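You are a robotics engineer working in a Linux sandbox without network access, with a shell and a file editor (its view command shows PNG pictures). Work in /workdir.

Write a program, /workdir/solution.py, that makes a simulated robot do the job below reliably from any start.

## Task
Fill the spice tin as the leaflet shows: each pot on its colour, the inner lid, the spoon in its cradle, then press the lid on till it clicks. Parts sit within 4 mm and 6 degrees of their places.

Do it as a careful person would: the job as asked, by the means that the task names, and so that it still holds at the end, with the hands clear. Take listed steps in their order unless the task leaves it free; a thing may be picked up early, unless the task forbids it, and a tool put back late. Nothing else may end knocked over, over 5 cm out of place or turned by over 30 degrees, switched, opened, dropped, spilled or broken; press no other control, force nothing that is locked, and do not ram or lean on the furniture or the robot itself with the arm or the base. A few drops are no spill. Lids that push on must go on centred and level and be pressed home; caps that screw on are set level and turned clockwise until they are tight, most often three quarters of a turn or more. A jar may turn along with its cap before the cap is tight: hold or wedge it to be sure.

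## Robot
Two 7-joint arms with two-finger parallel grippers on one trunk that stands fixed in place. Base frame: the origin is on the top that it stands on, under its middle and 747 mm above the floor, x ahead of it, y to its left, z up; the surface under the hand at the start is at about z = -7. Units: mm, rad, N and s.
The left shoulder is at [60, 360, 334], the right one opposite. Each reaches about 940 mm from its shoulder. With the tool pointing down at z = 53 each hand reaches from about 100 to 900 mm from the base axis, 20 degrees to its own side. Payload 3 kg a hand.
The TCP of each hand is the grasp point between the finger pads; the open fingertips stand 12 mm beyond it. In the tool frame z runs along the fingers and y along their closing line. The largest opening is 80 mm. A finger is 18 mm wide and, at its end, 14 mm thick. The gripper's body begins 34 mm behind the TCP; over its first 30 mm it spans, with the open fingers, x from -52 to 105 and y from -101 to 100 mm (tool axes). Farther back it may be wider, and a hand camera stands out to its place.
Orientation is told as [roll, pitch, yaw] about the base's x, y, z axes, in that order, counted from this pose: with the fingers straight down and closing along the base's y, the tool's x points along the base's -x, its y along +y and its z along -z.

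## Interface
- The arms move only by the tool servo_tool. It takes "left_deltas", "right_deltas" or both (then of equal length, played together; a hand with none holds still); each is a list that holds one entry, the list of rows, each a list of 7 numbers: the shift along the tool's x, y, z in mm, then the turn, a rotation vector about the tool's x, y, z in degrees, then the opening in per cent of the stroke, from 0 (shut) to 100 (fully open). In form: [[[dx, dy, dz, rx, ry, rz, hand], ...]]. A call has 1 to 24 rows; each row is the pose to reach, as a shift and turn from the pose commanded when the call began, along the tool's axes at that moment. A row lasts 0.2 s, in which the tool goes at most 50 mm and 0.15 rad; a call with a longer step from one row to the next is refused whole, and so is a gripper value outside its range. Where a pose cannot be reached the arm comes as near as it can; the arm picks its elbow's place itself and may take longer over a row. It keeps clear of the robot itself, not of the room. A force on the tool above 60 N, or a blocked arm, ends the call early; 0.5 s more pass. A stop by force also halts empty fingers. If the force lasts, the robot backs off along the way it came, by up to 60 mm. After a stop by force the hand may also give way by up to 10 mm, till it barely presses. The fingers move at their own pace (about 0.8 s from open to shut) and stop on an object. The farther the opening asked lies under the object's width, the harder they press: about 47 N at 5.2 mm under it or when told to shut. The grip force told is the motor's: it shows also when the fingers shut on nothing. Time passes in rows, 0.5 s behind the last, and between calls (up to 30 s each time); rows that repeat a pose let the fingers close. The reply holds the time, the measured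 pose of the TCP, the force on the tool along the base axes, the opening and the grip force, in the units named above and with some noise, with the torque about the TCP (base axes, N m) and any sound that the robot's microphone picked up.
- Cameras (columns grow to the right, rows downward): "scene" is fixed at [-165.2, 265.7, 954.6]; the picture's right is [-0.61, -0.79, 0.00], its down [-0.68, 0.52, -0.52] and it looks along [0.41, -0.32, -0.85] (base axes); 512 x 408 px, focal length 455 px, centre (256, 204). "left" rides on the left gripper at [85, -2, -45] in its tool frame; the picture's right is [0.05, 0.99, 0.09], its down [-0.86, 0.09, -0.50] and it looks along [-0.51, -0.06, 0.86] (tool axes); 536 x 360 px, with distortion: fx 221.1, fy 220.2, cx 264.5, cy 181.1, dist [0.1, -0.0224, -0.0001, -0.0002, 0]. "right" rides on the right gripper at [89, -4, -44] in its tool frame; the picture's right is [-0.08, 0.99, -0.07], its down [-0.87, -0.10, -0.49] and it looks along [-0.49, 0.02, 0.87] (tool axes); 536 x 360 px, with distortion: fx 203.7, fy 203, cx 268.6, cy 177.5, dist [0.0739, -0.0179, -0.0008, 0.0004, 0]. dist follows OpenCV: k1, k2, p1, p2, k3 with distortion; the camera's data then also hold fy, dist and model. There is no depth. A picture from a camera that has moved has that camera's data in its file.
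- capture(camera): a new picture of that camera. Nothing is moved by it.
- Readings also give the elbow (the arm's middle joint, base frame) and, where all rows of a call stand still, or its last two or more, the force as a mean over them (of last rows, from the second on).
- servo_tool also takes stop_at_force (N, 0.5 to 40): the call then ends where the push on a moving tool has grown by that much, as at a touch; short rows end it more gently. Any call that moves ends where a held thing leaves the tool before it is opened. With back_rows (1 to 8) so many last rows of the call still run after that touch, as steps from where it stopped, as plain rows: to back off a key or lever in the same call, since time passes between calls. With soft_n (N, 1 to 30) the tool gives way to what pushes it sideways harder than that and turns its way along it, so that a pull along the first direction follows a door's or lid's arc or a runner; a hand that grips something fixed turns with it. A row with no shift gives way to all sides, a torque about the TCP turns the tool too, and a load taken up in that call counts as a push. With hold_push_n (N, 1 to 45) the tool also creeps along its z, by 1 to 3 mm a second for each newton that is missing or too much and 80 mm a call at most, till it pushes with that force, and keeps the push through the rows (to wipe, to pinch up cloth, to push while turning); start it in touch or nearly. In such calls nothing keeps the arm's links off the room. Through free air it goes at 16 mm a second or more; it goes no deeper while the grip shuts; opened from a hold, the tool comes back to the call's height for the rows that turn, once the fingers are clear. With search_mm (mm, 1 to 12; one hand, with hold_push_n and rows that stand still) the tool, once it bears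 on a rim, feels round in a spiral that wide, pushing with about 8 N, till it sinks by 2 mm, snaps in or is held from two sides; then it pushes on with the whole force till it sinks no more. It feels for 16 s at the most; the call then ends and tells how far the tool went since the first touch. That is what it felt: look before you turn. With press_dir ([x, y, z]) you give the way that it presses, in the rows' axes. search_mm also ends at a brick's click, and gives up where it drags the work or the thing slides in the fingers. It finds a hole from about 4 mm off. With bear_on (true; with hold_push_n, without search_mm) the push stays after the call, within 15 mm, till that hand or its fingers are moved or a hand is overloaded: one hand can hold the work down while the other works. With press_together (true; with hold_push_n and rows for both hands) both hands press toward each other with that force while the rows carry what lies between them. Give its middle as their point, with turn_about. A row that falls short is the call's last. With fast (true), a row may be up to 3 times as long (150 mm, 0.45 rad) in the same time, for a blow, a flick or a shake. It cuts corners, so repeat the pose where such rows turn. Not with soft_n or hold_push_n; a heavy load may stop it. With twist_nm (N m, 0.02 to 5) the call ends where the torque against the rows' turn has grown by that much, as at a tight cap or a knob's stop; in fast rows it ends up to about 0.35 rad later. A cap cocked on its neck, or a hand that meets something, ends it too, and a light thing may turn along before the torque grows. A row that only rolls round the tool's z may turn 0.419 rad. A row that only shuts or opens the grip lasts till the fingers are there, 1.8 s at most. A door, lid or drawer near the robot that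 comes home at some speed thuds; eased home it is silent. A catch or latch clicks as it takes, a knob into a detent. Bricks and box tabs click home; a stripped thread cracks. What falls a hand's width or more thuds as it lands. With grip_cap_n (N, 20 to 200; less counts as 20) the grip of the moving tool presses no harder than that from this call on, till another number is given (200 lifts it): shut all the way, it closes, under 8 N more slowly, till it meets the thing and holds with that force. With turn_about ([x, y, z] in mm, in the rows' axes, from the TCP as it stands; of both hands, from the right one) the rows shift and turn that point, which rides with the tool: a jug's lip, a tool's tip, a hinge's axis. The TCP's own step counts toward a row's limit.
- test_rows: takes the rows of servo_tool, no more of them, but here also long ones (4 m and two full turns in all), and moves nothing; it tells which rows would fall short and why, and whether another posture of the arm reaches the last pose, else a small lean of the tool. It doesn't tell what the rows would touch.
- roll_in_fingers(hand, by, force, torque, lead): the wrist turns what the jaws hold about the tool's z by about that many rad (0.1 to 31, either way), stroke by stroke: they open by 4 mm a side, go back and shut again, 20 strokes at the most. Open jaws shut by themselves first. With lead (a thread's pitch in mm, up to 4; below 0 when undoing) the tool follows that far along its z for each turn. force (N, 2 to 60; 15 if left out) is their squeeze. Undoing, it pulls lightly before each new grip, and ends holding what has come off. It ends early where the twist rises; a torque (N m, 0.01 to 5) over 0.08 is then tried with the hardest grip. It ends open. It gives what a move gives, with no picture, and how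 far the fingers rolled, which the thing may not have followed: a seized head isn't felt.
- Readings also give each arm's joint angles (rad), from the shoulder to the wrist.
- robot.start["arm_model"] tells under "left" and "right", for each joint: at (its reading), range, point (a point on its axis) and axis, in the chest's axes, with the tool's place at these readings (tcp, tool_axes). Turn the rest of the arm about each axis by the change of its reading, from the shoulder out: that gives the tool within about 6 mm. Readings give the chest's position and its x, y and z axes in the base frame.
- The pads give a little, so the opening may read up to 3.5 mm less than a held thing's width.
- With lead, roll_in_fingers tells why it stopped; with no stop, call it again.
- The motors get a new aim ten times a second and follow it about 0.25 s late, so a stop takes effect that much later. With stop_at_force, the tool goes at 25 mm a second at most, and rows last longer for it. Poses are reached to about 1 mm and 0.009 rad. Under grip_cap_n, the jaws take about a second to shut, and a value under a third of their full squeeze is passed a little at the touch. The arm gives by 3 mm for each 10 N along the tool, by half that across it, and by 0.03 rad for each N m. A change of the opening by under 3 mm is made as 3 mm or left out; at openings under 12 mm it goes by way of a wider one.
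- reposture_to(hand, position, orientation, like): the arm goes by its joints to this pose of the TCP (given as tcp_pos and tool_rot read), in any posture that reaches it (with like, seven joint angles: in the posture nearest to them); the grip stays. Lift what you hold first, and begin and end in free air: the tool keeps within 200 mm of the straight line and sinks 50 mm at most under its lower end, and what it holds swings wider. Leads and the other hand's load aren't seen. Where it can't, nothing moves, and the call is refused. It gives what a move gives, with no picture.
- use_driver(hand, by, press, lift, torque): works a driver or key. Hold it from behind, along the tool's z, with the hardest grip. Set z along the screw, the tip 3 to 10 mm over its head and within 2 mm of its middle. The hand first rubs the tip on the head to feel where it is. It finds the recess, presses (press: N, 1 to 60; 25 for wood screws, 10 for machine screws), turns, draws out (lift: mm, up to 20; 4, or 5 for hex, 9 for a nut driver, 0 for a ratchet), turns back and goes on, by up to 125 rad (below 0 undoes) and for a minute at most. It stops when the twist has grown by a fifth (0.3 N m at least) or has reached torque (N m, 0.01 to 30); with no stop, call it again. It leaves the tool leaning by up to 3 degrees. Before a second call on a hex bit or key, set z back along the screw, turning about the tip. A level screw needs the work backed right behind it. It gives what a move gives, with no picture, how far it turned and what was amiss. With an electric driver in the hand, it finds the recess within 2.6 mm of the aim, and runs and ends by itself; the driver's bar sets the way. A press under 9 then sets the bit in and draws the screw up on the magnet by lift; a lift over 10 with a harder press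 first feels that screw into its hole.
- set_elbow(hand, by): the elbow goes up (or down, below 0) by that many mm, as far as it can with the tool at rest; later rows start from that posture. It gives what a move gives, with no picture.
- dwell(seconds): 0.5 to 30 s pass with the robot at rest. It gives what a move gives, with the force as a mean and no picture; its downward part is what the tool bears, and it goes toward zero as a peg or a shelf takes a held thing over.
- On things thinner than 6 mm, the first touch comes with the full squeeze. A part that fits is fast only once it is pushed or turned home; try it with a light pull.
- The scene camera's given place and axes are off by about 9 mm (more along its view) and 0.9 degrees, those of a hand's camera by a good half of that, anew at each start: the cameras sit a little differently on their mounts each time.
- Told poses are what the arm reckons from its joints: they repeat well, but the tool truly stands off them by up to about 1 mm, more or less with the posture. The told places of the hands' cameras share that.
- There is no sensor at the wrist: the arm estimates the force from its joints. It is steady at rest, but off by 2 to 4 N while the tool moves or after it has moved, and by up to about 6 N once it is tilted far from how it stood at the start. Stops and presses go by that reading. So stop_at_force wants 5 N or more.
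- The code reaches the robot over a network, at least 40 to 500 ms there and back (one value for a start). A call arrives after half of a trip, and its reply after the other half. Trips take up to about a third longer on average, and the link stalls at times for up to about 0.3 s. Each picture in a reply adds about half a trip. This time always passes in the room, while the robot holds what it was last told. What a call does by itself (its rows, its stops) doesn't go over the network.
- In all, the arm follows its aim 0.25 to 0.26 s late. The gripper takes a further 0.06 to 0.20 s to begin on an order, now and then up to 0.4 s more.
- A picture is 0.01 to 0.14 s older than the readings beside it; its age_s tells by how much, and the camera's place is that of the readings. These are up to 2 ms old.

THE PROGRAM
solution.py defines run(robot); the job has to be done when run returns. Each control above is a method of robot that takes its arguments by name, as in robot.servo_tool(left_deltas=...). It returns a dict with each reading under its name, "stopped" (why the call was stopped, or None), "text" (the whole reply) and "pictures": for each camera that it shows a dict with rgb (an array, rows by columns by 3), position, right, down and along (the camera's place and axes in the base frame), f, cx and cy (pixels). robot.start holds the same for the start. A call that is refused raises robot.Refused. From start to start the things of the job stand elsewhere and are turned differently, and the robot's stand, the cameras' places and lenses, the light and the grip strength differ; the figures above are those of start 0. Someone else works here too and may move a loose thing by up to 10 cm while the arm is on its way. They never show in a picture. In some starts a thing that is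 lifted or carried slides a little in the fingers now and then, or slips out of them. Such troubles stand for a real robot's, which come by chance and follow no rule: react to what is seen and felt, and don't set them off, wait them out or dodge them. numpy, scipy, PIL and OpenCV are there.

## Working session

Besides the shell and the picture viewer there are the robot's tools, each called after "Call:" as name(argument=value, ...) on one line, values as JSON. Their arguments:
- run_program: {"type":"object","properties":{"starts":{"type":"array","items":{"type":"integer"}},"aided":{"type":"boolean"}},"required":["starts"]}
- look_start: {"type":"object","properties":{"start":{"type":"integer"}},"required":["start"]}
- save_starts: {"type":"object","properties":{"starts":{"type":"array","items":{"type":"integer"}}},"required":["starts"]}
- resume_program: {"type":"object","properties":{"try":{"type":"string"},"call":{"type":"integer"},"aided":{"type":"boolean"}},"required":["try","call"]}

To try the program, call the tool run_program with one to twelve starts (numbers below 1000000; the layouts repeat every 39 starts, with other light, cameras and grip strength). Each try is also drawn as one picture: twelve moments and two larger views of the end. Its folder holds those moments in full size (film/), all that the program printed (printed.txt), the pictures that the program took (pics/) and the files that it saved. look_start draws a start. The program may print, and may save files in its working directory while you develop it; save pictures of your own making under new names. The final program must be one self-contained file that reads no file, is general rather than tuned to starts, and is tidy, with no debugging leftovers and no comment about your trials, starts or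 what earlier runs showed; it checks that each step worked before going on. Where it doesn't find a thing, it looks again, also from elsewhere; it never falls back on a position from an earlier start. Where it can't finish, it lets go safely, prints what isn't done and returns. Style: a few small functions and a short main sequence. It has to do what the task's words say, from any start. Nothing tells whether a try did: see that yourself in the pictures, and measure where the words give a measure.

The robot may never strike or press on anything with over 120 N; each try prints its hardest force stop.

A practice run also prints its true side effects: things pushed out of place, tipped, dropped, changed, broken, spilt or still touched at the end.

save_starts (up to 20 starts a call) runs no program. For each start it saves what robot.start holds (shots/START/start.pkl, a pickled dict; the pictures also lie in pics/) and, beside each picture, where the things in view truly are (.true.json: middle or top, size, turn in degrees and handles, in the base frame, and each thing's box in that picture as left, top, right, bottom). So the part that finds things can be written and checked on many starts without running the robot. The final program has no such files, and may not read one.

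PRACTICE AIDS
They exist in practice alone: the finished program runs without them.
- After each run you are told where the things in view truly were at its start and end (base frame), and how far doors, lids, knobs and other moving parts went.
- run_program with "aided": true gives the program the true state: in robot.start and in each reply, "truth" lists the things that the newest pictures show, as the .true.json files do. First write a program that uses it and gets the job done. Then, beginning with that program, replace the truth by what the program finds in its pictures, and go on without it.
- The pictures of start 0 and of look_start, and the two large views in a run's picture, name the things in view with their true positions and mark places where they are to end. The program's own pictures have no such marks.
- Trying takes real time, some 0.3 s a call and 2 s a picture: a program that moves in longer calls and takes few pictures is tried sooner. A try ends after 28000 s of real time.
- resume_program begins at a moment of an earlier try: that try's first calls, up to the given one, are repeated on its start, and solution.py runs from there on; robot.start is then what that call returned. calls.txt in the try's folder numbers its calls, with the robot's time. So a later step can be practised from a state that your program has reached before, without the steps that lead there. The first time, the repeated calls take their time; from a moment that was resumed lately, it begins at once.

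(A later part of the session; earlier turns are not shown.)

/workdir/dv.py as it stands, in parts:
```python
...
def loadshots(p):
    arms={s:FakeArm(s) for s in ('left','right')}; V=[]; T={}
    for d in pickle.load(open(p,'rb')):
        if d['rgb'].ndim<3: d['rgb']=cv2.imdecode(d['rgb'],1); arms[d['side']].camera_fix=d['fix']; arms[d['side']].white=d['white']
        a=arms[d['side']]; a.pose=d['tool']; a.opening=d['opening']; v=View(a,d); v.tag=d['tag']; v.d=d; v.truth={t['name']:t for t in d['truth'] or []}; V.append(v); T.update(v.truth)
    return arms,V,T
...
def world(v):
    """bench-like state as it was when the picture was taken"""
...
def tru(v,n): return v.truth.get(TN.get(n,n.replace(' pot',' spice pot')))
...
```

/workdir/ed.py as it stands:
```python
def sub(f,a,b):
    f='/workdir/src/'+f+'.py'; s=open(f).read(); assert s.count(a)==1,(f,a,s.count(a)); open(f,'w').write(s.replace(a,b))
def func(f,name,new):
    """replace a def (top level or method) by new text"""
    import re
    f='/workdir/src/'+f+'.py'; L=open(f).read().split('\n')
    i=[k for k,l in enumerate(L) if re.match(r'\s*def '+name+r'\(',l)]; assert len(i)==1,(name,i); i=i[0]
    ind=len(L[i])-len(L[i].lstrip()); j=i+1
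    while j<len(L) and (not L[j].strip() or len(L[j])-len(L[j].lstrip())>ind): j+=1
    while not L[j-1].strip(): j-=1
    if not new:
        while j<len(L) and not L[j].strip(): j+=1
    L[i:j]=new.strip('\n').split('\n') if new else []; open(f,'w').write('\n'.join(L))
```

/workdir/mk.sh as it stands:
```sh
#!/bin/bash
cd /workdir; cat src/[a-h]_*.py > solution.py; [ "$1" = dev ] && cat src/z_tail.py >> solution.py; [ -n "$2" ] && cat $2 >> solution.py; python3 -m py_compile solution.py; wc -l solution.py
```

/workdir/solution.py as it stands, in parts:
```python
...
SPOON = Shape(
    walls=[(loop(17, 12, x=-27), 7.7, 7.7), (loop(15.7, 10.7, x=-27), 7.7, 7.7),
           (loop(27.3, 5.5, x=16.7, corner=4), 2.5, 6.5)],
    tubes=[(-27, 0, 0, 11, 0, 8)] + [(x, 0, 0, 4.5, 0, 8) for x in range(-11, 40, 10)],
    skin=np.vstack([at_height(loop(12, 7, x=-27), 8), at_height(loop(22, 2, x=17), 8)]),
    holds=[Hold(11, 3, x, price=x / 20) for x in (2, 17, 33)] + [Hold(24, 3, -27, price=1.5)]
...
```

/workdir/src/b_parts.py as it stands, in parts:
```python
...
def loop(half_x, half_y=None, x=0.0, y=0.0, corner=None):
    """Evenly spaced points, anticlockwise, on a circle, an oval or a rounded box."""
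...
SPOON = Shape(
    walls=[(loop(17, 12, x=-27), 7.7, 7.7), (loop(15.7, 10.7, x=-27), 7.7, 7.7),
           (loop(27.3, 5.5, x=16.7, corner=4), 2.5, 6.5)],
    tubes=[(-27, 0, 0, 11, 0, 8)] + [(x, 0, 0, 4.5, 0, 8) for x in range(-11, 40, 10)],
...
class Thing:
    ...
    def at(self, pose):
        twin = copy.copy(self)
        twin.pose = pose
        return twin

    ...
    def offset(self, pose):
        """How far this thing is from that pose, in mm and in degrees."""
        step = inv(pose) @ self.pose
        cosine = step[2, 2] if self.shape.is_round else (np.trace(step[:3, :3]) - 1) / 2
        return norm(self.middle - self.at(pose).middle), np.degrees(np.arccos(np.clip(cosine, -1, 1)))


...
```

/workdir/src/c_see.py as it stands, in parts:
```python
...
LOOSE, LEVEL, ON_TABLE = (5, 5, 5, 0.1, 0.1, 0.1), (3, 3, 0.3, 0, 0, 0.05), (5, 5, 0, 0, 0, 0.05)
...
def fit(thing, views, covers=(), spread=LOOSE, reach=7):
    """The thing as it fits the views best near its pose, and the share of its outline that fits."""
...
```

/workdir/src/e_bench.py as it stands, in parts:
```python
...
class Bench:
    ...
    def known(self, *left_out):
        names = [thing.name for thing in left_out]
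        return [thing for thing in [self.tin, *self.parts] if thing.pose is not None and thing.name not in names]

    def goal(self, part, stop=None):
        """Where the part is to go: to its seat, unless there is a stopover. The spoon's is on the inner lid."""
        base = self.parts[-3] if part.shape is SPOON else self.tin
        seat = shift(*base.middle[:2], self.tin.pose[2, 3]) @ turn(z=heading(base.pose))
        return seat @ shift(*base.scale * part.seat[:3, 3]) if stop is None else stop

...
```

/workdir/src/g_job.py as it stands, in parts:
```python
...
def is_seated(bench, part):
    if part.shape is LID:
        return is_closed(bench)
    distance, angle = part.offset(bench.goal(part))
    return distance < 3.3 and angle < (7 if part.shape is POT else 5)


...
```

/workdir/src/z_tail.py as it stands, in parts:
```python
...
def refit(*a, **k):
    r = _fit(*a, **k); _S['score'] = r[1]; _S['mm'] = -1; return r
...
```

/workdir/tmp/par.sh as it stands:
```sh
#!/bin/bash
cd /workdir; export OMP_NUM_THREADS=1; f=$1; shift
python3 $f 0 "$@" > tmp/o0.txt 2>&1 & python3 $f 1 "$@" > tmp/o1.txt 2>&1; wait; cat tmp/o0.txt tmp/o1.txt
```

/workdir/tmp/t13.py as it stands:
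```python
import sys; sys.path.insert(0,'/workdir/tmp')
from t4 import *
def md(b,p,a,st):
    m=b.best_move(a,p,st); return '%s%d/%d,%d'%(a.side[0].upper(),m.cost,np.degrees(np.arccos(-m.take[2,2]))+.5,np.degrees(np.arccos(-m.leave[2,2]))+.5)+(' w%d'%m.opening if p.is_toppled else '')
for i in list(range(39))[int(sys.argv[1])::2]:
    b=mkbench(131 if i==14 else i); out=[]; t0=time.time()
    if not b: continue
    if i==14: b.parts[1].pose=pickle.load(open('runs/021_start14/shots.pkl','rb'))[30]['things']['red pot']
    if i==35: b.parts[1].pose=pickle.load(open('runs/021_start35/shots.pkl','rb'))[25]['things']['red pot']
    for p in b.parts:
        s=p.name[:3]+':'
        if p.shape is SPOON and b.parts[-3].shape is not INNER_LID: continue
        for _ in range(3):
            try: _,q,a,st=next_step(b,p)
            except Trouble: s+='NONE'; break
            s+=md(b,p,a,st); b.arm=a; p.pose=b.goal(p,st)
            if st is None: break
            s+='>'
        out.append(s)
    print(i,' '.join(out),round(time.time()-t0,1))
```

```bash
cd /workdir && time tmp/par.sh tmp/u3.py "[dict(w=5.4,lo=3.5,hi=5),dict(w=5.4,lo=3.5,hi=5,l=27.1,hx=16.5),dict(w=5.4,lo=3.5,hi=5,l=27.1,hx=16.5,by=12.2,bx=17.1,inn=1.4),dict(w=5.4,lo=3.5,hi=5,l=27.1,hx=16.5,by=12.2,bx=17.2,inn=1.3),dict(w=5.4,lo=3,hi=5,l=27.1,hx=16.5,by=12.3,bx=17.2,inn=1.4),dict(w=5.4,lo=3,hi=5,l=27.1,hx=16.5,by=12.2,bx=17.1,inn=1.4,z=8),dict(w=5.3,lo=3,hi=5,l=27,hx=16.4,by=12.2,bx=17.1,inn=1.3,c=3),dict(w=5.5,lo=4.5,hi=4.5,l=27.1,hx=16.5,by=12.2,bx=17.1,inn=1.4)]"
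```

```text
dz -0.3 sd 2.2 roll sd 1.6 pitch 1.1 sd 1.9 sc 0.615 lev 0.608 min 0.42 | refit err 1.09 >2.5: 10 tilt>5: 0 | xy 0.92 201 {'w': 5.4, 'lo': 3.5, 'hi': 5}
dz -0.7 sd 2.1 roll sd 1.7 pitch 0.8 sd 1.9 sc 0.629 lev 0.622 min 0.41 | refit err 1.04 >2.5: 6 tilt>5: 0 | xy 0.92 201 {'w': 5.4, 'lo': 3.5, 'hi': 5, 'l': 27.1, 'hx': 16.5, 'by': 12.2, 'bx': 17.1, 'inn': 1.4}
dz -1.1 sd 2.1 roll sd 1.9 pitch 0.4 sd 1.6 sc 0.630 lev 0.624 min 0.42 | refit err 1.17 >2.5: 13 tilt>5: 1 | xy 0.93 201 {'w': 5.4, 'lo': 3, 'hi': 5, 'l': 27.1, 'hx': 16.5, 'by': 12.3, 'bx': 17.2, 'inn': 1.4}
dz -0.8 sd 2.3 roll sd 2.1 pitch 0.5 sd 1.7 sc 0.624 lev 0.615 min 0.41 | refit err 1.25 >2.5: 17 tilt>5: 0 | xy 0.93 201 {'w': 5.3, 'lo': 3, 'hi': 5, 'l': 27, 'hx': 16.4, 'by': 12.2, 'bx': 17.1, 'inn': 1.3, 'c': 3}
dz -0.2 sd 2.1 roll sd 1.7 pitch 1.0 sd 1.9 sc 0.620 lev 0.609 min 0.41 | refit err 1.10 >2.5: 9 tilt>5: 1 | xy 0.92 201 {'w': 5.4, 'lo': 3.5, 'hi': 5, 'l': 27.1, 'hx': 16.5}
dz -1.0 sd 2.1 roll sd 1.7 pitch 0.2 sd 1.7 sc 0.624 lev 0.620 min 0.44 | refit err 1.12 >2.5: 10 tilt>5: 0 | xy 0.94 201 {'w': 5.4, 'lo': 3.5, 'hi': 5, 'l': 27.1, 'hx': 16.5, 'by': 12.2, 'bx': 17.2, 'inn': 1.3}
dz -0.9 sd 2.1 roll sd 2.0 pitch 0.6 sd 1.8 sc 0.625 lev 0.620 min 0.42 | refit err 1.11 >2.5: 9 tilt>5: 1 | xy 0.92 201 {'w': 5.4, 'lo': 3, 'hi': 5, 'l': 27.1, 'hx': 16.5, 'by': 12.2, 'bx': 17.1, 'inn': 1.4, 'z': 8}
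dz -0.7 sd 2.0 roll sd 2.1 pitch 0.7 sd 1.9 sc 0.630 lev 0.625 min 0.42 | refit err 1.05 >2.5: 5 tilt>5: 4 | xy 0.92 201 {'w': 5.5, 'lo': 4.5, 'hi': 4.5, 'l': 27.1, 'hx': 16.5, 'by': 12.2, 'bx': 17.1, 'inn': 1.4}
real	0m57.278s
user	1m50.775s
sys	0m2.560s
```

```bash
cd /workdir && cat > tmp/e3.py <<'E'
from ed import *
sub('b_parts','''[(loop(17, 12, x=-27), 7.7, 7.7), (loop(15.7, 10.7, x=-27), 7.7, 7.7),
           (loop(27.3, 5.5, x=16.7, corner=4), 2.5, 6.5)]''','''[(loop(17.1, 12.2, x=-27), 7.7, 7.7), (loop(15.7, 10.8, x=-27), 7.7, 7.7),
           (loop(27.1, 5.4, x=16.5, corner=4), 3.5, 5)]''')
E
PYTHONPATH=. python3 tmp/e3.py; grep -E "(track|SEEK|found).* spoon" runs/021_start7/log.txt | cut -c1-170; cat > tmp/u9.py <<'E'
import sys; sys.path.insert(0,'/workdir')
from dv import *
arms,V,T=loadshots('runs/021_start7/shots.pkl'); tiles=[]
for i in range(72,86):
    if i>=len(V): break
    v=V[i]; b=world(v); sp=b.T['spoon']; t=tru(v,'spoon'); cov=b.known(sp)
    if not t or t['tilt']<8: continue
    g0=sp.at(b.goal(sp))
    for views in ([v],[v,V[i-1]],[v,V[i-1],V[i-2]]):
        r,s=refit(g0,views,cov); l=fit(g0,views,cov,LEVEL,3); f=fit(g0,views,cov,LOOSE,3)
        print(i,len(views),'true tilt',t['tilt'],'refit',np.array(r.offset(g0.pose)),round(s,2),'level',np.array(l[0].offset(g0.pose)),round(l[1],2),'free',np.array(f[0].offset(g0.pose)),round(f[1],2))
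E
python3 tmp/u9.py
```

```text
         found spoon c[ 195.  -289.5   16.7] yaw-94.4 tilt0.0 ERR [ 1.   0.5 -0.3] dyaw -0.4 ttilt 0
 400.2   track #66 ok sc0.51 mm0.20 spoon c[ 195.8 -290.    16.7] yaw-92.3 tilt0.0 ERR [ 1.8 -0.  -0.3] dyaw 1.7 ttilt 0 (0.1s)
 406.6   track #67 ok sc0.60 mm0.16 spoon c[ 196.1 -286.2   10.2] yaw-92.9 tilt3.7 ERR [ 2.1  3.8 -6.8] dyaw 1.1 ttilt 0 (0.1s)
 422.3   track held #68 ok sc0.74 mm-1.00 spoon c[401.1 131.3 145.4] yaw175.9 tilt0.1 ERR [ 1.1  0.3 -0.6] dyaw -0.1 ttilt 1 (0.0s)
 434.9   track #70 ok sc0.77 mm0.15 spoon c[403.4 132.2   7.5] yaw175.4 tilt4.2 ERR [ 1.4  1.2 -2.5] dyaw -0.6 ttilt 0 (0.1s)
 442.4   track #71 ok sc0.62 mm0.09 spoon c[402.2 132.9   7.5] yaw174.1 tilt0.0 ERR [ 0.2  1.9 -2.5] dyaw -1.9 ttilt 0 (0.0s)
 449.1   track #72 ok sc0.56 mm0.11 spoon c[401.7 133.1   7.6] yaw174.5 tilt0.0 ERR [-0.3  2.1 -2.4] dyaw -1.5 ttilt 0 (0.1s)
 460.2   track held #73 ok sc0.73 mm-1.00 spoon c[237.3 -98.5 142.4] yaw-94.3 tilt1.0 ERR [ 0.3 -0.5 -0.6] dyaw -0.3 ttilt 1 (0.0s)
 469.1   track #75 ok sc0.71 mm0.20 spoon c[237.4 -94.4  78.2] yaw-97.5 tilt0.0 ERR [ 1.4 -1.4 -2.8] dyaw -0.5 ttilt 13 (0.1s)
 471.8   track #76 ok sc0.68 mm0.09 spoon c[236.6 -92.2  76.9] yaw-97.7 tilt6.1 ERR [ 0.6  0.8 -4.1] dyaw -0.7 ttilt 13 (0.0s)
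 488.6   SEEK #81 True spoon c[237.6 -92.   82.6] yaw-98.0 tilt7.8 ERR [1.6 1.  1.6] dyaw -1.0 ttilt 13 (9.1s)
 502.4   track #82 ok sc0.61 mm0.17 spoon c[237.4 -93.3  82.5] yaw-97.7 tilt0.0 ERR [ 1.4 -0.3  1.5] dyaw -0.7 ttilt 13 (0.1s)
 506.3   track #83 ok sc0.69 mm0.14 spoon c[237.1 -94.   78.8] yaw-97.3 tilt4.7 ERR [ 1.1 -1.  -2.2] dyaw -0.3 ttilt 13 (0.1s)
 514.4   track held #84 ok sc0.60 mm-1.00 spoon c[238.7 -93.9 140.1] yaw-97.3 tilt4.8 ERR [-0.3 -0.9  0.1] dyaw -2.3 ttilt 8 (0.1s)
 523.5   track #86 ok sc0.76 mm0.13 spoon c[237.6 -92.5  78.1] yaw-93.5 tilt0.0 ERR [ 0.6 -0.5 -0.9] dyaw 0.5 ttilt 0 (0.1s)
74 1 true tilt 13 refit [3.66 9.18] 0.67 level [3.14 1.3 ] 0.56 free [3.66 9.18] 0.67
74 2 true tilt 13 refit [3.55 6.58] 0.4 level [2.88 0.69] 0.32 free [3.55 6.58] 0.4
74 3 true tilt 13 refit [3.55 6.58] 0.4 level [2.88 0.69] 0.32 free [3.55 6.58] 0.4
75 1 true tilt 13 refit [2.87 0.91] 0.43 level [2.87 0.91] 0.43 free [3.17 2.2 ] 0.48
75 2 true tilt 13 refit [3.63 9.53] 0.66 level [3.12 1.2 ] 0.54 free [3.63 9.53] 0.66
75 3 true tilt 13 refit [3.45 7.46] 0.49 level [2.86 0.8 ] 0.39 free [3.45 7.46] 0.49
76 1 true tilt 13 refit [0.93 0.58] 0.44 level [0.93 0.58] 0.44 free [1.27 2.3 ] 0.44
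76 2 true tilt 13 refit [3.01 1.26] 0.5 level [3.01 1.26] 0.5 free [3.52 5.14] 0.54
76 3 true tilt 13 refit [ 4.1  12.32] 0.64 level [3.02 1.59] 0.51 free [ 4.1  12.32] 0.64
77 1 true tilt 13 refit [3.64 4.96] 0.56 level [1.14 0.31] 0.46 free [1.36 2.5 ] 0.47
77 2 true tilt 13 refit [3.58 5.48] 0.63 level [1.16 0.36] 0.47 free [1.32 3.11] 0.49
77 3 true tilt 13 refit [4.44 3.68] 0.5 level [1.33 0.59] 0.4 free [5.53 5.86] 0.47
78 1 true tilt 13 refit [1.12 0.27] 0.44 level [1.12 0.27] 0.44 free [1.3  1.95] 0.47
78 2 true tilt 13 refit [3.69 6.96] 0.61 level [1.25 0.33] 0.46 free [1.27 3.24] 0.47
78 3 true tilt 13 refit [3.7  7.39] 0.68 level [1.27 0.27] 0.49 free [1.25 4.16] 0.5
79 1 true tilt 13 refit [2.6  2.15] 0.47 level [2.6  2.15] 0.47 free [2.62 2.25] 0.49
79 2 true tilt 13 refit [5.44 5.19] 0.47 level [1.66 0.3 ] 0.37 free [5.44 5.19] 0.47
79 3 true tilt 13 refit [7.72 5.78] 0.52 level [1.49 0.14] 0.41 free [3.25 5.31] 0.44
80 1 true tilt 13 refit [6.67 6.58] 0.57 level [1.96 1.55] 0.41 free [2.4  2.43] 0.36
80 2 true tilt 13 refit [2.51 1.79] 0.47 level [2.51 1.79] 0.47 free [2.74 2.4 ] 0.47
80 3 true tilt 13 refit [2.53 2.11] 0.45 level [2.53 2.11] 0.45 free [2.02 4.36] 0.4
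81 1 true tilt 13 refit [2.62 6.45] 0.65 level [2.36 1.58] 0.54 free [2.62 6.45] 0.65
81 2 true tilt 13 refit [2.18 2.2 ] 0.47 level [2.18 2.2 ] 0.47 free [2.34 5.1 ] 0.51
81 3 true tilt 13 refit [2.39 2.38] 0.45 level [2.39 2.38] 0.45 free [3.84 8.78] 0.49
82 1 true tilt 13 refit [3.83 5.01] 0.62 level [3.5  2.28] 0.53 free [3.83 5.01] 0.62
82 2 true tilt 13 refit [4.77 9.11] 0.62 level [3.   2.71] 0.41 free [4.77 9.11] 0.62
82 3 true tilt 13 refit [2.78 2.43] 0.4 level [2.78 2.43] 0.4 free [ 4.13 10.36] 0.45
83 1 true tilt 13 refit [ 4.4  11.54] 0.69 level [3.74 2.54] 0.52 free [ 4.4  11.54] 0.69
83 2 true tilt 13 refit [ 4.3  11.39] 0.67 level [3.59 2.36] 0.56 free [ 4.3  11.39] 0.67
83 3 true tilt 13 refit [ 4.77 11.26] 0.67 level [3.47 2.16] 0.46 free [ 4.77 11.26] 0.67
84 1 true tilt 8 refit [38.77  4.5 ] 0.22 level [2.46 1.51] 0.09 free [3.59 2.32] 0.1
84 2 true tilt 8 refit [3.68 2.53] 0.3 level [3.68 2.53] 0.3 free [4.12 8.92] 0.35
84 3 true tilt 8 refit [3.57 2.36] 0.4 level [3.57 2.36] 0.4 free [4.04 8.83] 0.44
```

```bash
cd /workdir && cat > tmp/e4.py <<'E'
from ed import *
sub('g_job','return distance < 3.3 and angle','return distance < (2.7 if part.shape is SPOON else 3.3) and angle')
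E
PYTHONPATH=. python3 tmp/e4.py; ./mk.sh dev; python3 -m pyflakes solution.py 2>&1 | head; tmp/par.sh tmp/t13.py | sort -n | cut -c1-260 | grep -E "^(14|15|24|27|29|35|21|4) |rror|NONE"
```

```text
1312 solution.py
python3.13: No module named pyflakes
4 pur:L9/0,0 yel:L11/10,10 ora:L9/0,0 gre:L9/0,0 blu:L10/0,0 bla:L11/10,10 inn:L9/10,10 spo:L18/20,20>L7/0,0 lid:R12/26,26 9.5
14 pur:L9/0,0 red:R27/25,28 yel:R10/0,0 ora:R9/0,0 gre:R10/10,10 blu:R9/0,0 bla:R11/10,10 inn:R9/0,0 spo:L9/10,10 lid:R11/20,20 3.6
15 pur:L13/20,20 red:L11/10,10 yel:L10/10,10 ora:L16/20,20 gre:L25/26,26 blu:L24/32,32 bla:L24/32,32 inn:L12/20,20 spo:L19/45,45 lid:L12/26,26 2.3
21 pur:L9/0,0 red:L12/20,20 yel:L9/0,0 ora:L9/0,0 gre:R10/0,0 blu:R10/10,10 bla:R9/0,0 inn:R9/0,0 spo:L18/26,26>L8/0,0 lid:R11/20,20 11.3
24 pur:L11/20,20 red:L10/10,10 yel:L10/10,10 ora:L34/38,38 gre:L18/26,26 blu:L16/26,26 bla:L17/26,26 inn:L11/20,20 lid:L11/20,20 5.5
27 pur:L14/20,20 red:L10/10,10 yel:L10/10,10 ora:L22/20,20 gre:L15/10,10 blu:L25/32,32 bla:L23/26,26 inn:L12/20,20 spo:L13/32,32>L18/38,38 lid:L12/20,20 6.4
29 pur:R21/10,10 red:L10/0,0 yel:L9/0,0 ora:L27/32,32 gre:L12/20,20 blu:L12/10,10 bla:L12/20,20 inn:L10/10,10 spo:L9/20,20 lid:L10/10,10 3.3
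35 pur:L14/20,20 red:L22/44,45>L12/20,20 yel:L11/10,10 ora:L25/26,26 gre:L32/26,26 blu:L24/32,32 bla:L24/32,32 inn:L12/26,26 spo:L9/20,20>L25/57,57 lid:L12/26,26 7.9
```

Call:
run_program(starts=[14,27,36,32,38,35,16,22,1,21], aided=true)

```text
start 14: the program ran to its end; ended at 771 s after 541 calls; force stops 0; side effects: none; picture: runs/027_start14/film.png
truly, at the start (base frame, mm): yellow spice pot middle [486.0, -8.0, 38.0], turned -170.0 degrees; red spice pot middle [131.0, 248.0, 33.0], turned 153.0 degrees; green spice pot middle [267.0, 302.0, 38.0], turned -72.0 degrees; black spice pot middle [383.0, 358.0, 26.0], turned 119.0 degrees; blue spice pot middle [414.0, 190.0, 38.0], turned -154.0 degrees; orange spice pot middle [159.0, 186.0, 38.0], turned -90.0 degrees; purple spice pot middle [419.0, 272.0, 38.0], turned 92.0 degrees; flat inner lid middle [437.0, -258.0, 20.0], turned 10.0 degrees; brass spice spoon middle [261.0, -250.0, 22.0], turned -83.0 degrees; spice tin lid middle [326.0, -469.0, 33.0], turned -32.0 degrees; leaflet middle [644.0, -80.0, 132.0], turned -84.0 degrees
truly, at the end (base frame, mm): flat inner lid middle [323.0, -41.0, 80.0], turned -84.0 degrees; brass spice spoon middle [274.0, -45.0, 81.0], turned -84.0 degrees; spice tin lid middle [321.0, -41.0, 97.0], turned -15.0 degrees; steel spice tin middle [321.0, -41.0, 48.0], turned -83.0 degrees; white prep board middle [358.0, -112.0, 9.0], turned -83.0 degrees; wooden tasting tray middle [431.0, 858.0, 9.0], turned -84.0 degrees; leaflet middle [644.0, -80.0, 132.0], turned -84.0 degrees
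Done: the tin is filled and its lid has clicked home.

start 27: the program ran to its end; ended at 561 s after 384 calls; force stops 0; side effects: none; picture: runs/027_start27/film.png
truly, at the start (base frame, mm): yellow spice pot middle [236.0, 731.0, 34.0], turned -42.0 degrees; red spice pot middle [411.0, 572.0, 34.0], turned 106.0 degrees; green spice pot middle [449.0, 658.0, 34.0], turned 114.0 degrees; black spice pot middle [319.0, 817.0, 23.0], turned 178.0 degrees; blue spice pot middle [228.0, 611.0, 34.0], turned 103.0 degrees; orange spice pot middle [439.0, 755.0, 34.0], turned 120.0 degrees; purple spice pot middle [352.0, 687.0, 34.0], turned 80.0 degrees; flat inner lid middle [418.0, 227.0, 16.0], turned 73.0 degrees; brass spice spoon middle [222.0, 221.0, 17.0], turned -91.0 degrees; spice tin lid middle [238.0, -32.0, 28.0], turned 26.0 degrees; steel spice tin middle [306.0, 429.0, 45.0], turned -91.0 degrees; white prep board middle [335.0, 349.0, 4.0], turned -91.0 degrees; leaflet middle [620.0, 346.0, 128.0], turned -91.0 degrees
truly, at the end (base frame, mm): spice tin lid middle [306.0, 429.0, 97.0], turned 90.0 degrees; steel spice tin middle [306.0, 429.0, 45.0], turned -91.0 degrees; white prep board middle [335.0, 349.0, 4.0], turned -91.0 degrees; green t-shirt middle [394.0, -317.0, -2.0], its own corners (two of the hem, then the upper outer ends) [[241.0, -520.0, -3.0], [542.0, -523.0, -2.0], [625.0, -218.0, -2.0], [164.0, -213.0, -2.0]], the middle of its top edge [395.0, -136.0, -3.0], 100% lying open; leaflet middle [620.0, 346.0, 128.0], turned -91.0 degrees
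Done: the tin is filled and its lid has clicked home.

start 36: the program ran to its end; ended at 539 s after 397 calls; force stops 0; side effects: none; picture: runs/027_start36/film.png
truly, at the start (base frame, mm): yellow spice pot middle [192.0, 262.0, 28.0], turned 105.0 degrees; red spice pot middle [284.0, 87.0, 28.0], turned 35.0 degrees; green spice pot middle [392.0, 187.0, 28.0], turned -13.0 degrees; black spice pot middle [335.0, 325.0, 16.0], turned 95.0 degrees; blue spice pot middle [444.0, -12.0, 28.0], turned -86.0 degrees; orange spice pot middle [432.0, 272.0, 28.0], turned 81.0 degrees; purple spice pot middle [197.0, 144.0, 28.0], turned 51.0 degrees; flat inner lid middle [425.0, -244.0, 12.0], turned 115.0 degrees; brass spice spoon middle [238.0, -264.0, 14.0], turned 97.0 degrees; spice tin lid middle [270.0, -500.0, 23.0], turned -176.0 degrees; leaflet middle [634.0, -180.0, 124.0], turned -87.0 degrees
truly, at the end (base frame, mm): flat inner lid middle [313.0, -67.0, 68.0], turned -89.0 degrees; brass spice spoon middle [268.0, -67.0, 69.0], turned -89.0 degrees; spice tin lid middle [312.0, -66.0, 84.0], turned -105.0 degrees; steel spice tin middle [312.0, -66.0, 38.0], turned -88.0 degrees; white prep board middle [343.0, -139.0, 1.0], turned -88.0 degrees; white spoon middle [491.0, 850.0, 1.0], turned -88.0 degrees; wooden tasting tray middle [502.0, 857.0, 1.0], turned -103.0 degrees; leaflet middle [634.0, -180.0, 124.0], turned -87.0 degrees; blue ramekin middle [595.0, 884.0, 16.0], turned -88.0 degrees
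Done: the tin is filled and its lid has clicked home.

start 32: the program ran to its end; ended at 600 s after 465 calls; force stops 0; side effects: none; picture: runs/027_start32/film.png
truly, at the start (base frame, mm): yellow spice pot middle [421.0, 335.0, 18.0], turned -30.0 degrees; red spice pot middle [312.0, 179.0, 29.0], turned 17.0 degrees; green spice pot middle [439.0, 233.0, 29.0], turned -106.0 degrees; black spice pot middle [300.0, 287.0, 24.0], turned 103.0 degrees; blue spice pot middle [213.0, 72.0, 29.0], turned 42.0 degrees; orange spice pot middle [208.0, 223.0, 29.0], turned -148.0 degrees; purple spice pot middle [451.0, -66.0, 29.0], turned -46.0 degrees; flat inner lid middle [407.0, -247.0, 13.0], turned 163.0 degrees; brass spice spoon middle [221.0, -273.0, 15.0], turned -87.0 degrees; spice tin lid middle [308.0, -457.0, 25.0], turned 31.0 degrees; leaflet middle [617.0, -162.0, 125.0], turned -88.0 degrees; white prep board middle [325.0, -146.0, 2.0], turned -87.0 degrees
truly, at the end (base frame, mm): yellow spice pot middle [346.0, -100.0, 33.0], turned -22.0 degrees; red spice pot middle [343.0, -41.0, 33.0], turned -59.0 degrees; purple spice pot middle [292.0, -73.0, 33.0], turned -56.0 degrees; flat inner lid middle [294.0, -71.0, 70.0], turned -87.0 degrees; spice tin lid middle [293.0, -73.0, 85.0], turned 71.0 degrees; steel spice tin middle [293.0, -73.0, 39.0], turned -87.0 degrees; white prep board middle [325.0, -146.0, 2.0], turned -87.0 degrees; white spoon middle [485.0, 793.0, 3.0], turned -67.0 degrees; wooden tasting tray middle [493.0, 804.0, 3.0], turned -82.0 degrees; leaflet middle [617.0, -162.0, 125.0], turned -88.0 degrees
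Done: the tin is filled and its lid has clicked home.

start 38: the program ran to its end; ended at 806 s after 606 calls; force stops 0; side effects: none; picture: runs/027_start38/film.png
truly, at the start (base frame, mm): yellow spice pot middle [235.0, 81.0, 33.0], turned -44.0 degrees; red spice pot middle [354.0, 262.0, 33.0], turned -144.0 degrees; green spice pot middle [468.0, 233.0, 33.0], turned -174.0 degrees; black spice pot middle [459.0, 40.0, 33.0], turned -108.0 degrees; blue spice pot middle [449.0, -73.0, 33.0], turned 25.0 degrees; orange spice pot middle [351.0, 161.0, 33.0], turned 50.0 degrees; purple spice pot middle [249.0, 239.0, 33.0], turned 107.0 degrees; flat inner lid middle [347.0, -322.0, 15.0], turned 179.0 degrees; brass spice spoon middle [198.0, -281.0, 17.0], turned 85.0 degrees; spice tin lid middle [229.0, -555.0, 28.0], turned -4.0 degrees; leaflet middle [606.0, -191.0, 126.0], turned -95.0 degrees; white prep board middle [323.0, -164.0, 3.0], turned -95.0 degrees; steel spice tin middle [301.0, -82.0, 43.0], turned -95.0 degrees
truly, at the end (base frame, mm): flat inner lid middle [299.0, -81.0, 76.0], turned -94.0 degrees; brass spice spoon middle [250.0, -73.0, 77.0], turned -94.0 degrees; spice tin lid middle [301.0, -81.0, 93.0], turned 68.0 degrees; steel spice tin middle [301.0, -81.0, 43.0], turned -95.0 degrees; white prep board middle [323.0, -163.0, 3.0], turned -95.0 degrees; wooden tasting tray middle [621.0, 754.0, 3.0], turned -91.0 degrees; white spoon middle [611.0, 744.0, 3.0], turned -76.0 degrees; leaflet middle [606.0, -191.0, 126.0], turned -95.0 degrees; blue ramekin middle [716.0, 819.0, 19.0], turned -95.0 degrees
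Done: the tin is filled and its lid has clicked home.

start 35: the program ran to its end; ended at 640 s after 433 calls; force stops 0; side effects: none; picture: runs/027_start35/film.png
truly, at the start (base frame, mm): yellow spice pot middle [429.0, 369.0, 34.0], turned -5.0 degrees; red spice pot middle [136.0, 506.0, 29.0], turned 70.0 degrees; green spice pot middle [329.0, 748.0, 23.0], turned 133.0 degrees; black spice pot middle [293.0, 612.0, 34.0], turned -57.0 degrees; blue spice pot middle [175.0, 651.0, 34.0], turned 174.0 degrees; orange spice pot middle [358.0, 543.0, 34.0], turned -36.0 degrees; purple spice pot middle [439.0, 630.0, 34.0], turned -146.0 degrees; flat inner lid middle [398.0, 135.0, 18.0], turned -168.0 degrees; brass spice spoon middle [217.0, 150.0, 19.0], turned 104.0 degrees; spice tin lid middle [211.0, -100.0, 27.0], turned 109.0 degrees; steel spice tin middle [295.0, 349.0, 44.0], turned -89.0 degrees; leaflet middle [609.0, 294.0, 130.0], turned -87.0 degrees; white prep board middle [325.0, 274.0, 7.0], turned -89.0 degrees
truly, at the end (base frame, mm): spice tin lid middle [296.0, 349.0, 90.0], turned 126.0 degrees; steel spice tin middle [296.0, 349.0, 44.0], turned -89.0 degrees; white prep board middle [325.0, 274.0, 7.0], turned -89.0 degrees; green t-shirt middle [403.0, -390.0, 0.0], its own corners (two of the hem, then the upper outer ends) [[256.0, -597.0, -1.0], [557.0, -591.0, 0.0], [631.0, -284.0, 1.0], [171.0, -293.0, 1.0]], the middle of its top edge [399.0, -209.0, -1.0], 100% lying open; leaflet middle [609.0, 294.0, 130.0], turned -87.0 degrees
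Done: the tin is filled and its lid has clicked home.

start 16: the program ran to its end; ended at 615 s after 372 calls; force stops 0; side effects: none; picture: runs/027_start16/film.png
truly, at the start (base frame, mm): yellow spice pot middle [270.0, 260.0, 31.0], turned 3.0 degrees; red spice pot middle [481.0, -54.0, 31.0], turned 109.0 degrees; green spice pot middle [176.0, 247.0, 31.0], turned 89.0 degrees; black spice pot middle [422.0, 338.0, 19.0], turned -161.0 degrees; blue spice pot middle [473.0, 241.0, 31.0], turned 21.0 degrees; orange spice pot middle [324.0, 190.0, 31.0], turned 141.0 degrees; purple spice pot middle [381.0, 106.0, 31.0], turned -60.0 degrees; flat inner lid middle [458.0, -246.0, 14.0], turned 63.0 degrees; brass spice spoon middle [255.0, -282.0, 16.0], turned 99.0 degrees; spice tin lid middle [295.0, -543.0, 25.0], turned -44.0 degrees; leaflet middle [643.0, -175.0, 127.0], turned -85.0 degrees; steel spice tin middle [324.0, -58.0, 40.0], turned -86.0 degrees
truly, at the end (base frame, mm): flat inner lid middle [324.0, -57.0, 71.0], turned -88.0 degrees; brass spice spoon middle [279.0, -56.0, 71.0], turned -88.0 degrees; spice tin lid middle [324.0, -57.0, 86.0], turned 14.0 degrees; steel spice tin middle [324.0, -57.0, 40.0], turned -86.0 degrees; white prep board middle [358.0, -135.0, 3.0], turned -86.0 degrees; white spoon middle [479.0, 840.0, 4.0], turned -74.0 degrees; wooden tasting tray middle [489.0, 850.0, 5.0], turned -89.0 degrees; blue ramekin middle [573.0, 891.0, 20.0], turned -89.0 degrees; leaflet middle [643.0, -175.0, 127.0], turned -85.0 degrees
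Done: the tin is filled and its lid has clicked home.

start 22: the program ran to its end; ended at 523 s after 376 calls; force stops 0; side effects: none; picture: runs/027_start22/film.png
truly, at the start (base frame, mm): yellow spice pot middle [356.0, 173.0, 36.0], turned -90.0 degrees; red spice pot middle [440.0, 203.0, 36.0], turned -175.0 degrees; green spice pot middle [424.0, 382.0, 25.0], turned -48.0 degrees; black spice pot middle [219.0, 320.0, 36.0], turned -36.0 degrees; blue spice pot middle [248.0, 144.0, 36.0], turned -46.0 degrees; orange spice pot middle [349.0, 294.0, 36.0], turned 37.0 degrees; purple spice pot middle [318.0, 395.0, 25.0], turned 105.0 degrees; flat inner lid middle [370.0, -224.0, 20.0], turned -179.0 degrees; spice tin lid middle [238.0, -479.0, 29.0], turned 5.0 degrees; leaflet middle [614.0, -85.0, 132.0], turned -91.0 degrees; steel spice tin middle [302.0, -6.0, 46.0], turned -91.0 degrees; white prep board middle [329.0, -81.0, 9.0], turned -91.0 degrees
truly, at the end (base frame, mm): flat inner lid middle [302.0, -6.0, 76.0], turned -91.0 degrees; brass spice spoon middle [258.0, -2.0, 77.0], turned -91.0 degrees; spice tin lid middle [304.0, -5.0, 92.0], turned 68.0 degrees; steel spice tin middle [304.0, -5.0, 46.0], turned -91.0 degrees; white prep board middle [330.0, -81.0, 9.0], turned -91.0 degrees; leaflet middle [614.0, -85.0, 132.0], turned -91.0 degrees; white spoon middle [552.0, 900.0, 9.0], turned -89.0 degrees; wooden tasting tray middle [563.0, 907.0, 9.0], turned -104.0 degrees; blue ramekin middle [636.0, 927.0, 24.0], turned -91.0 degrees
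Done: the tin is filled and its lid has clicked home.

start 1: the program ran to its end; ended at 578 s after 390 calls; force stops 0; side effects: none; picture: runs/027_start1/film.png
truly, at the start (base frame, mm): yellow spice pot middle [274.0, 180.0, 28.0], turned -112.0 degrees; red spice pot middle [468.0, 125.0, 28.0], turned -164.0 degrees; green spice pot middle [172.0, 235.0, 28.0], turned -84.0 degrees; black spice pot middle [296.0, 309.0, 17.0], turned -14.0 degrees; blue spice pot middle [410.0, 326.0, 17.0], turned -75.0 degrees; orange spice pot middle [256.0, 114.0, 28.0], turned -155.0 degrees; purple spice pot middle [465.0, 21.0, 28.0], turned 56.0 degrees; flat inner lid middle [396.0, -262.0, 12.0], turned -13.0 degrees; brass spice spoon middle [216.0, -268.0, 13.0], turned -90.0 degrees; spice tin lid middle [276.0, -489.0, 24.0], turned -178.0 degrees; leaflet middle [612.0, -151.0, 124.0], turned -89.0 degrees; steel spice tin middle [298.0, -68.0, 39.0], turned -90.0 degrees; white prep board middle [328.0, -144.0, 0.0], turned -90.0 degrees
truly, at the end (base frame, mm): yellow spice pot middle [352.0, -100.0, 32.0], turned -98.0 degrees; red spice pot middle [351.0, -38.0, 32.0], turned 70.0 degrees; orange spice pot middle [299.0, -131.0, 32.0], turned -152.0 degrees; purple spice pot middle [297.0, -69.0, 32.0], turned 25.0 degrees; flat inner lid middle [297.0, -69.0, 70.0], turned -91.0 degrees; brass spice spoon middle [251.0, -68.0, 71.0], turned -92.0 degrees; spice tin lid middle [298.0, -69.0, 86.0], turned -122.0 degrees; steel spice tin middle [298.0, -69.0, 39.0], turned -90.0 degrees; white prep board middle [328.0, -144.0, 0.0], turned -90.0 degrees; white spoon middle [533.0, 841.0, 1.0], turned -78.0 degrees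; wooden tasting tray middle [544.0, 850.0, 1.0], turned -93.0 degrees; leaflet middle [612.0, -151.0, 124.0], turned -89.0 degrees; blue ramekin middle [618.0, 871.0, 16.0], turned -90.0 degrees
Done: the tin is filled and its lid has clicked home.

start 21: the program ran to its end; ended at 535 s after 417 calls; force stops 0; side effects: none; picture: runs/027_start21/film.png
truly, at the start (base frame, mm): yellow spice pot middle [448.0, 299.0, 23.0], turned 166.0 degrees; red spice pot middle [170.0, 116.0, 35.0], turned -35.0 degrees; green spice pot middle [205.0, 227.0, 35.0], turned -98.0 degrees; black spice pot middle [366.0, 296.0, 23.0], turned 155.0 degrees; blue spice pot middle [453.0, 108.0, 35.0], turned 157.0 degrees; orange spice pot middle [412.0, 193.0, 35.0], turned -85.0 degrees; purple spice pot middle [330.0, 69.0, 35.0], turned -138.0 degrees; flat inner lid middle [402.0, -291.0, 17.0], turned -157.0 degrees; brass spice spoon middle [217.0, -290.0, 19.0], turned -91.0 degrees; spice tin lid middle [240.0, -582.0, 27.0], turned -139.0 degrees; leaflet middle [613.0, -109.0, 129.0], turned -88.0 degrees; white prep board middle [327.0, -168.0, 5.0], turned -91.0 degrees; steel spice tin middle [299.0, -92.0, 46.0], turned -91.0 degrees
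truly, at the end (base frame, mm): yellow spice pot middle [354.0, -127.0, 39.0], turned 147.0 degrees; red spice pot middle [355.0, -60.0, 39.0], turned -95.0 degrees; orange spice pot middle [297.0, -158.0, 39.0], turned -78.0 degrees; purple spice pot middle [299.0, -92.0, 39.0], turned -130.0 degrees; flat inner lid middle [300.0, -92.0, 79.0], turned -92.0 degrees; brass spice spoon middle [250.0, -90.0, 79.0], turned -93.0 degrees; spice tin lid middle [298.0, -93.0, 96.0], turned -76.0 degrees; steel spice tin middle [298.0, -93.0, 46.0], turned -91.0 degrees; white prep board middle [327.0, -168.0, 5.0], turned -91.0 degrees; wooden tasting tray middle [548.0, 805.0, 6.0], turned -91.0 degrees; leaflet middle [613.0, -109.0, 129.0], turned -88.0 degrees
Done: the tin is filled and its lid has clicked home.
```

```bash
cd /workdir; cp -r src src_bak27; ./lg.py 027 | cut -c1-600
```

```text
== 027_start1
 ~ ~ ~ s0.979/sc0.82 ~ ~ ~ s0.980/sc0.85 | 89 pur: L dz1.1 | 156 red: L dz0.5 | 192 yel: L dz0.3 | 229 ora: L dz0.3 | 265 gre: R ~ ~ dz0.7 | 309 blu: R dz1.2 | 347 bla: R - !!359.7 way to black pot has changed!! <SEEK #53 T black e1 tilt0/0> - R {#57 black held ok sc0.51 mm-1.00 e0.5 dt0} dz0.8 =1.8/0.0
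432 inn: R dz0.8 | 472 spo: R {#69 spoon ok sc0.51 mm0.25 e1.5 dt0} {#71 spoon held ok sc0.42 mm-1.00 e0.6 dt0} dz3.2 {#73 tin ok sc0.54 mm0.25 e1.2 dt0}
518 lid: R dz1.2 (heard: snap) END 577.5 cpu 66.2
== 027_start14
 ~ ~ ~ s1.006/sc0.88 ~ ~ ~ s1.006/sc0.81 [spoon c[ 265.8 -251.4 20.2] yaw-72.5 tilt0.0 ERR [ 4.8 -1.4 -1.8] dyaw 10.5 ttilt 0]
87 pur: L {#19 tin ok sc0.52 mm0.25 e0.7 dt0} dz2.2
150 red: R ~ ~ t3 !!159.6 right arm can't move red pot!! <SEEK #25 T red e1 tilt19/20> - right STOPOVER ora [230.9 192.7 10.5] c24 dz1.0 left STOPOVER red [310.3 202.2 10.5] c58 ~ ~ !!233.9 left arm can't move red pot!! <SEEK #36 T red e0 tilt19/20> left STOPOVER red [319.9 122.8 10.5] c58 t8 ~ !!282.4 left arm stopped: out of reach!! <SEEK #42 T red e1 tilt19/20> - ~ R ~ ~ t2 t1 ~ t1 dz0.3 {#48 red ok sc0.52 mm0.07 e1.1 dt0}
356 yel: R dz-0.3 | 395 ora: R dz0.2 | 432 gre: R - - dz0.3 | 474 blu: R dz0.4 | 509 bla: R dz-0.1 =1.9/0.0 | 557 inn: R dz0.1 | 596 spo: L ~ ~ {#85 spoon LOST sc0.47 mm-1.00 e4.8 dt0} !!607.7 spoon has moved!! <SEEK #89 T spoon e5 tilt10/0> L {#90 spoon LOST sc0.30 mm-1.00 e4.8 dt10} !!627.3 spoon has moved!! <SEEK #94 T spoon e1 tilt0/0> - L {#96 spoon ok sc0.54 mm0.07 e1.1 dt0} dz1.8 =2.6/0.2 {#100 tin ok sc0.59 mm0.25 e4.1 dt0}
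689 lid: R ~ ~ {#104 tin ok sc0.51 mm0.25 e3.9 dt0} {#105 lid ok sc0.75 mm0.13 e2.1 dt0} {#107 lid held ok sc0.65 mm-1.00 e2.1 dt1} JAM6.3 JAM5.9 dz1.0 (heard: snap) =2.5/0.0 =3.0/0.0 END 770.6 cpu 84.7
== 027_start16
 ~ ~ ~ s0.941/sc0.82 ~ ~ ~ s0.943/sc0.78 [lid c[ 295.9 -543.8 21.7] yaw2.8 tilt6.4 ERR [ 0.9 -0.8 -3.3] ttilt 6 (46.0s)]
98 pur: L dz1.5 | 166 red: L dz0.9 | 206 yel: R ~ ~ dz1.3 | 255 ora: R dz1.0 | 295 gre: R dz0.8 {#41 green ok sc0.82 mm0.44 e0.8 dt0}
334 blu: R dz2.7 | 374 bla: R dz1.4 | 428 inn: R dz0.8 | 476 spo: L ~ ~ dz3.4 =2.0/1.7 | 540 lid: R ~ ~ {#70 lid ok sc0.73 mm0.31 e2.1 dt0} {#72 lid held ok sc0.68 mm-1.00 e2.4 dt1} dz1.5 (heard: snap) END 615.2 cpu 62.1
== 027_start21
 ~ ~ ~ s1.026/sc0.87 ~ ~ ~ s1.023/sc0.86 [lid c[ 238.9 -582.9 23.8] yaw7.9 tilt3.4 ERR [-1.1 -0.9 -3.2] ttilt 5 (46.6s)]
76 pur: L dz0.2 | 136 red: L dz-0.0 | 166 yel: L - !!177.8 way to yellow pot has changed!! <SEEK #33 T yellow e1 tilt0/0> - L dz-0.3
229 ora: L dz0.0 | 260 gre: R ~ ~ dz0.1 | 297 blu: R dz0.2 | 328 bla: R {#57 black held ok sc0.54 mm-1.00 e0.4 dt0} dz0.6
371 inn: R dz0.4 | 403 spo: right STOPOVER spo [ 397. -333.5 7.8] c38 {#69 spoon ok sc0.47 mm0.22 e0.7 dt0} {#70 spoon ok sc0.51 mm0.29 e0.6 dt0} {#71 spoon held ok sc0.50 mm-1.00 e2.1 dt2} dz-0.0 {#73 spoon ok sc0.63 mm0.23 e4.9 dt3} R {#74 spoon ok sc0.52 mm0.09 e4.9 dt0} {#75 spoon ok sc0.56 mm0.30 e4.3 dt3} {#76 spoon held ok sc0.58 mm-1.00 e3.5 dt1} dz8.3 =1.0/2.4 =1.2/2.1
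483 lid: R dz1.1 (heard: snap) END 535.4 cpu 72.0
== 027_start22
 ~ ~ ~ s0.942/sc0.83 ~ ~ ~ s0.942/sc0.84 [lid c[ 237.5 -478.4 26. ] yaw16.2 tilt5.7 ERR [-0.5 0.6 -3. ] ttilt 5 (49.1s)]
90 pur: L dz0.4 | 156 red: L dz0.5 | 189 yel: L dz0.5 | 223 ora: L dz0.4 | 255 gre: L dz0.1 | 289 blu: L dz0.3 {#47 blue ok sc0.71 mm0.55 e0.7 dt0}
321 bla: R ~ ~ dz0.8 | 374 inn: R dz0.2 | 409 spo: L ~ ~ {#62 spoon ok sc0.45 mm0.16 e0.9 dt0} dz2.3 =2.7/1.7 =1.7/2.7 =2.1/0.7
457 lid: R ~ ~ {#71 lid ok sc0.80 mm0.11 e2.9 dt1} dz1.0 (heard: snap) =2.2/0.0 =2.3/0.0 END 522.9 cpu 65.4
== 027_start27
 ~ ~ ~ s1.052/sc0.81 ~ ~ ~ s1.053/sc0.83 [spoon c[226. 220.6 16.5] yaw-79.9 tilt0.0 ERR [ 4. -0.4 -0.5] dyaw 11.1 ttilt 0]
71 pur: L dz0.8 | 136 red: L dz0.1 | 169 yel: L dz0.0 | 204 ora: L dz1.0 | 242 gre: L dz1.2 | 278 blu: L dz0.3 | 313 bla: L dz0.6 {#49 black ok sc0.51 mm0.15 e0.9 dt0}
360 inn: L {#54 inner ok sc0.77 mm0.09 e2.1 dt1} dz-0.3
405 spo: left STOPOVER spo [408. 667.9 5.9] c36 {#61 spoon held ok sc0.67 mm-1.00 e1.4 dt4} dz-0.9 L {#66 spoon held ok sc0.57 mm-1.00 e2.2 dt4} dz3.4 {#68 spoon ok sc0.52 mm0.27 e1.6 dt0} {#68 tin ok sc0.47 mm0.25 e0.9 dt0}
504 lid: L dz0.2 (heard: snap) END 561.2 cpu 61.7
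== 027_start32
 ~ ~ ~ s0.949/sc0.85 ~ ~ ~ s0.947/sc0.87 | 77 pur: L dz-0.1 | 139 red: L dz1.3 | 168 yel: L dz1.3 | 202 ora: R ~ ~ SLIP <SEEK #37 T orange e1 tilt0/0> {#37 tin ok sc0.79 mm0.25 e2.1 dt0} R dz-0.2
271 gre: R dz-0.4 | 303 blu: R JAM6.0 dz0.2 | 339 bla: R dz0.6 | 380 inn: R dz-0.8 | 413 spo: R {#68 spoon ok sc0.43 mm0.21 e1.3 dt0} {#69 spoon ok sc0.51 mm0.23 e1.3 dt0} SLIP <SEEK #74 T spoon e2 tilt4/0> R {#75 spoon ok sc0.46 mm0.16 e2.4 dt0} {#76 spoon ok sc0.45 mm0.21 e2.4 dt0} dz2.2 {#79 spoon ok sc0.75 mm0.20 e1.2 dt4} =2.6/4.6 NOT3.0/4.5 R {#81 spoon ok sc0.69 mm0.14 e2.1 dt0} {#82 tin ok sc0.44 mm0.25 e0.8 dt0} {#82 spoon held ok sc0.50 mm-1.00 e2.2 dt0} dz1.3 {#84 tin ok sc0.46 mm0.25 e0.6 dt0} =2.2/0.5 =2.5/1.8 NOT2.8/1.8
536 spo: <SEEK #91 T spoon e1 tilt0/0> =2.0/1.6
548 lid: R dz-0.3 (heard: snap) END 600.3 cpu 89.8
== 027_start35
 ~ ~ ~ s0.949/sc0.79 ~ ~ ~ s0.951/sc0.82 | 78 pur: L dz0.8 | 144 red: left STOPOVER red [231.3 508.5 8.6] c47 dz0.4 L dz0.2
215 yel: L dz-0.2 | 250 ora: L - !!260.3 way to orange pot has changed!! <SEEK #41 T orange e1 tilt0/0> L dz0.2
316 gre: L dz1.0 | 355 blu: L dz0.4 | 395 bla: L dz0.7 {#61 black ok sc0.49 mm0.16 e0.8 dt0} =1.7/2.8
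442 inn: L dz-0.3 | 483 spo: left STOPOVER spo [389.6 591.8 8.6] c40 {#71 spoon ok sc0.54 mm0.19 e1.7 dt0} {#72 spoon ok sc0.52 mm0.25 e1.8 dt0} {#73 spoon held ok sc0.51 mm-1.00 e5.2 dt1} dz6.7 L dz3.0 =1.9/0.4 {#80 tin ok sc0.50 mm0.25 e0.7 dt0} =2.0/2.1 =2.1/2.2
584 lid: L dz0.7 (heard: snap) END 640.2 cpu 63.9
== 027_start36
 ~ ~ ~ s0.946/sc0.79 ~ ~ ~ s0.946/sc0.84 | 82 pur: L dz2.4 | 143 red: L dz0.2 | 174 yel: R ~ ~ dz0.5 | 214 ora: R dz0.7 | 248 gre: R dz-0.1 | 279 blu: R dz0.2 | 310 bla: R - !!322.0 way to black pot has changed!! <SEEK #53 T black e1 tilt0/0> - R dz-0.1 {#62 black ok sc0.49 mm0.05 e0.4 dt0}
386 inn: R dz-0.1 | 423 spo: L ~ ~ dz1.6 | 478 lid: R ~ ~ dz0.4 (heard: snap) END 538.8 cpu 64.9
== 027_start38
 ~ ~ ~ s1.027/sc0.84 ~ ~ ~ s1.026/sc0.87 | 77 pur: R ~ ~ - !!124.1 way to purple pot has changed!! <SEEK #23 T purple e0 tilt0/0> R dz0.1
168 red: R dz-0.0 | 199 yel: R JAM5.5 dz0.3 | 240 ora: R dz0.3 | 271 gre: R dz0.8 | 302 blu: R dz-0.4 | 332 bla: R {#57 black held ok sc0.50 mm-1.00 e0.7 dt0} dz-0.1
372 inn: R dz-0.9 =1.8/0.5 | 405 spo: L ~ ~ {#71 spoon held ok sc0.67 mm-1.00 e4.4 dt5} dz7.1 NOT3.3/0.4 <SEEK #76 T spoon e2 tilt0/0> {#76 tin ok sc0.48 mm0.25 e0.3 dt0} NOT3.2/1.0 L {#77 spoon ok sc0.51 mm0.16 e1.8 dt0} {#79 tin ok sc0.47 mm0.25 e0.4 dt0} {#79 spoon held ok sc0.49 mm-1.00 e2.3 dt0} JAM7.4 {#80 tin ok sc0.46 mm0.25 e0.5 dt0} {#80 spoon held ok sc0.57 mm-1.00 e2.5 dt5} JAM8.9 {#81 tin ok sc0.54 mm0.25 e0.4 dt0} dz4.7 NOT2.4/12.5 <SEEK #86 T spoon e1 tilt0/12> {#86 tin ok sc0.47 mm0.25 e0.3 dt0} NOT3.1/0.1 L {#87 spoon ok sc0.51 mm0.28 e1.0 dt12} !!565.2 fingers missed spoon!! 
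642 spo: <SEEK #108 T spoon e1 tilt0/0> NOT3.5/0.2 R {#111 tin ok sc0.53 mm0.25 e0.8 dt0} {#111 spoon held ok sc0.54 mm-1.00 e2.9 dt0} dz1.9 NOT3.3/0.4 <SEEK #116 T spoon e1 tilt0/0> NOT3.1/0.3 R {#119 spoon held ok sc0.59 mm-1.00 e3.0 dt1} dz2.6 NOT3.7/0.7 <SEEK #124 T spoon e2 tilt0/0> {#124 tin ok sc0.48 mm0.25 e1.2 dt0}
739 lid: R {#126 lid ok sc0.73 mm0.22 e2.4 dt0} dz-0.0 (heard: snap) END 805.5 cpu 138.
```

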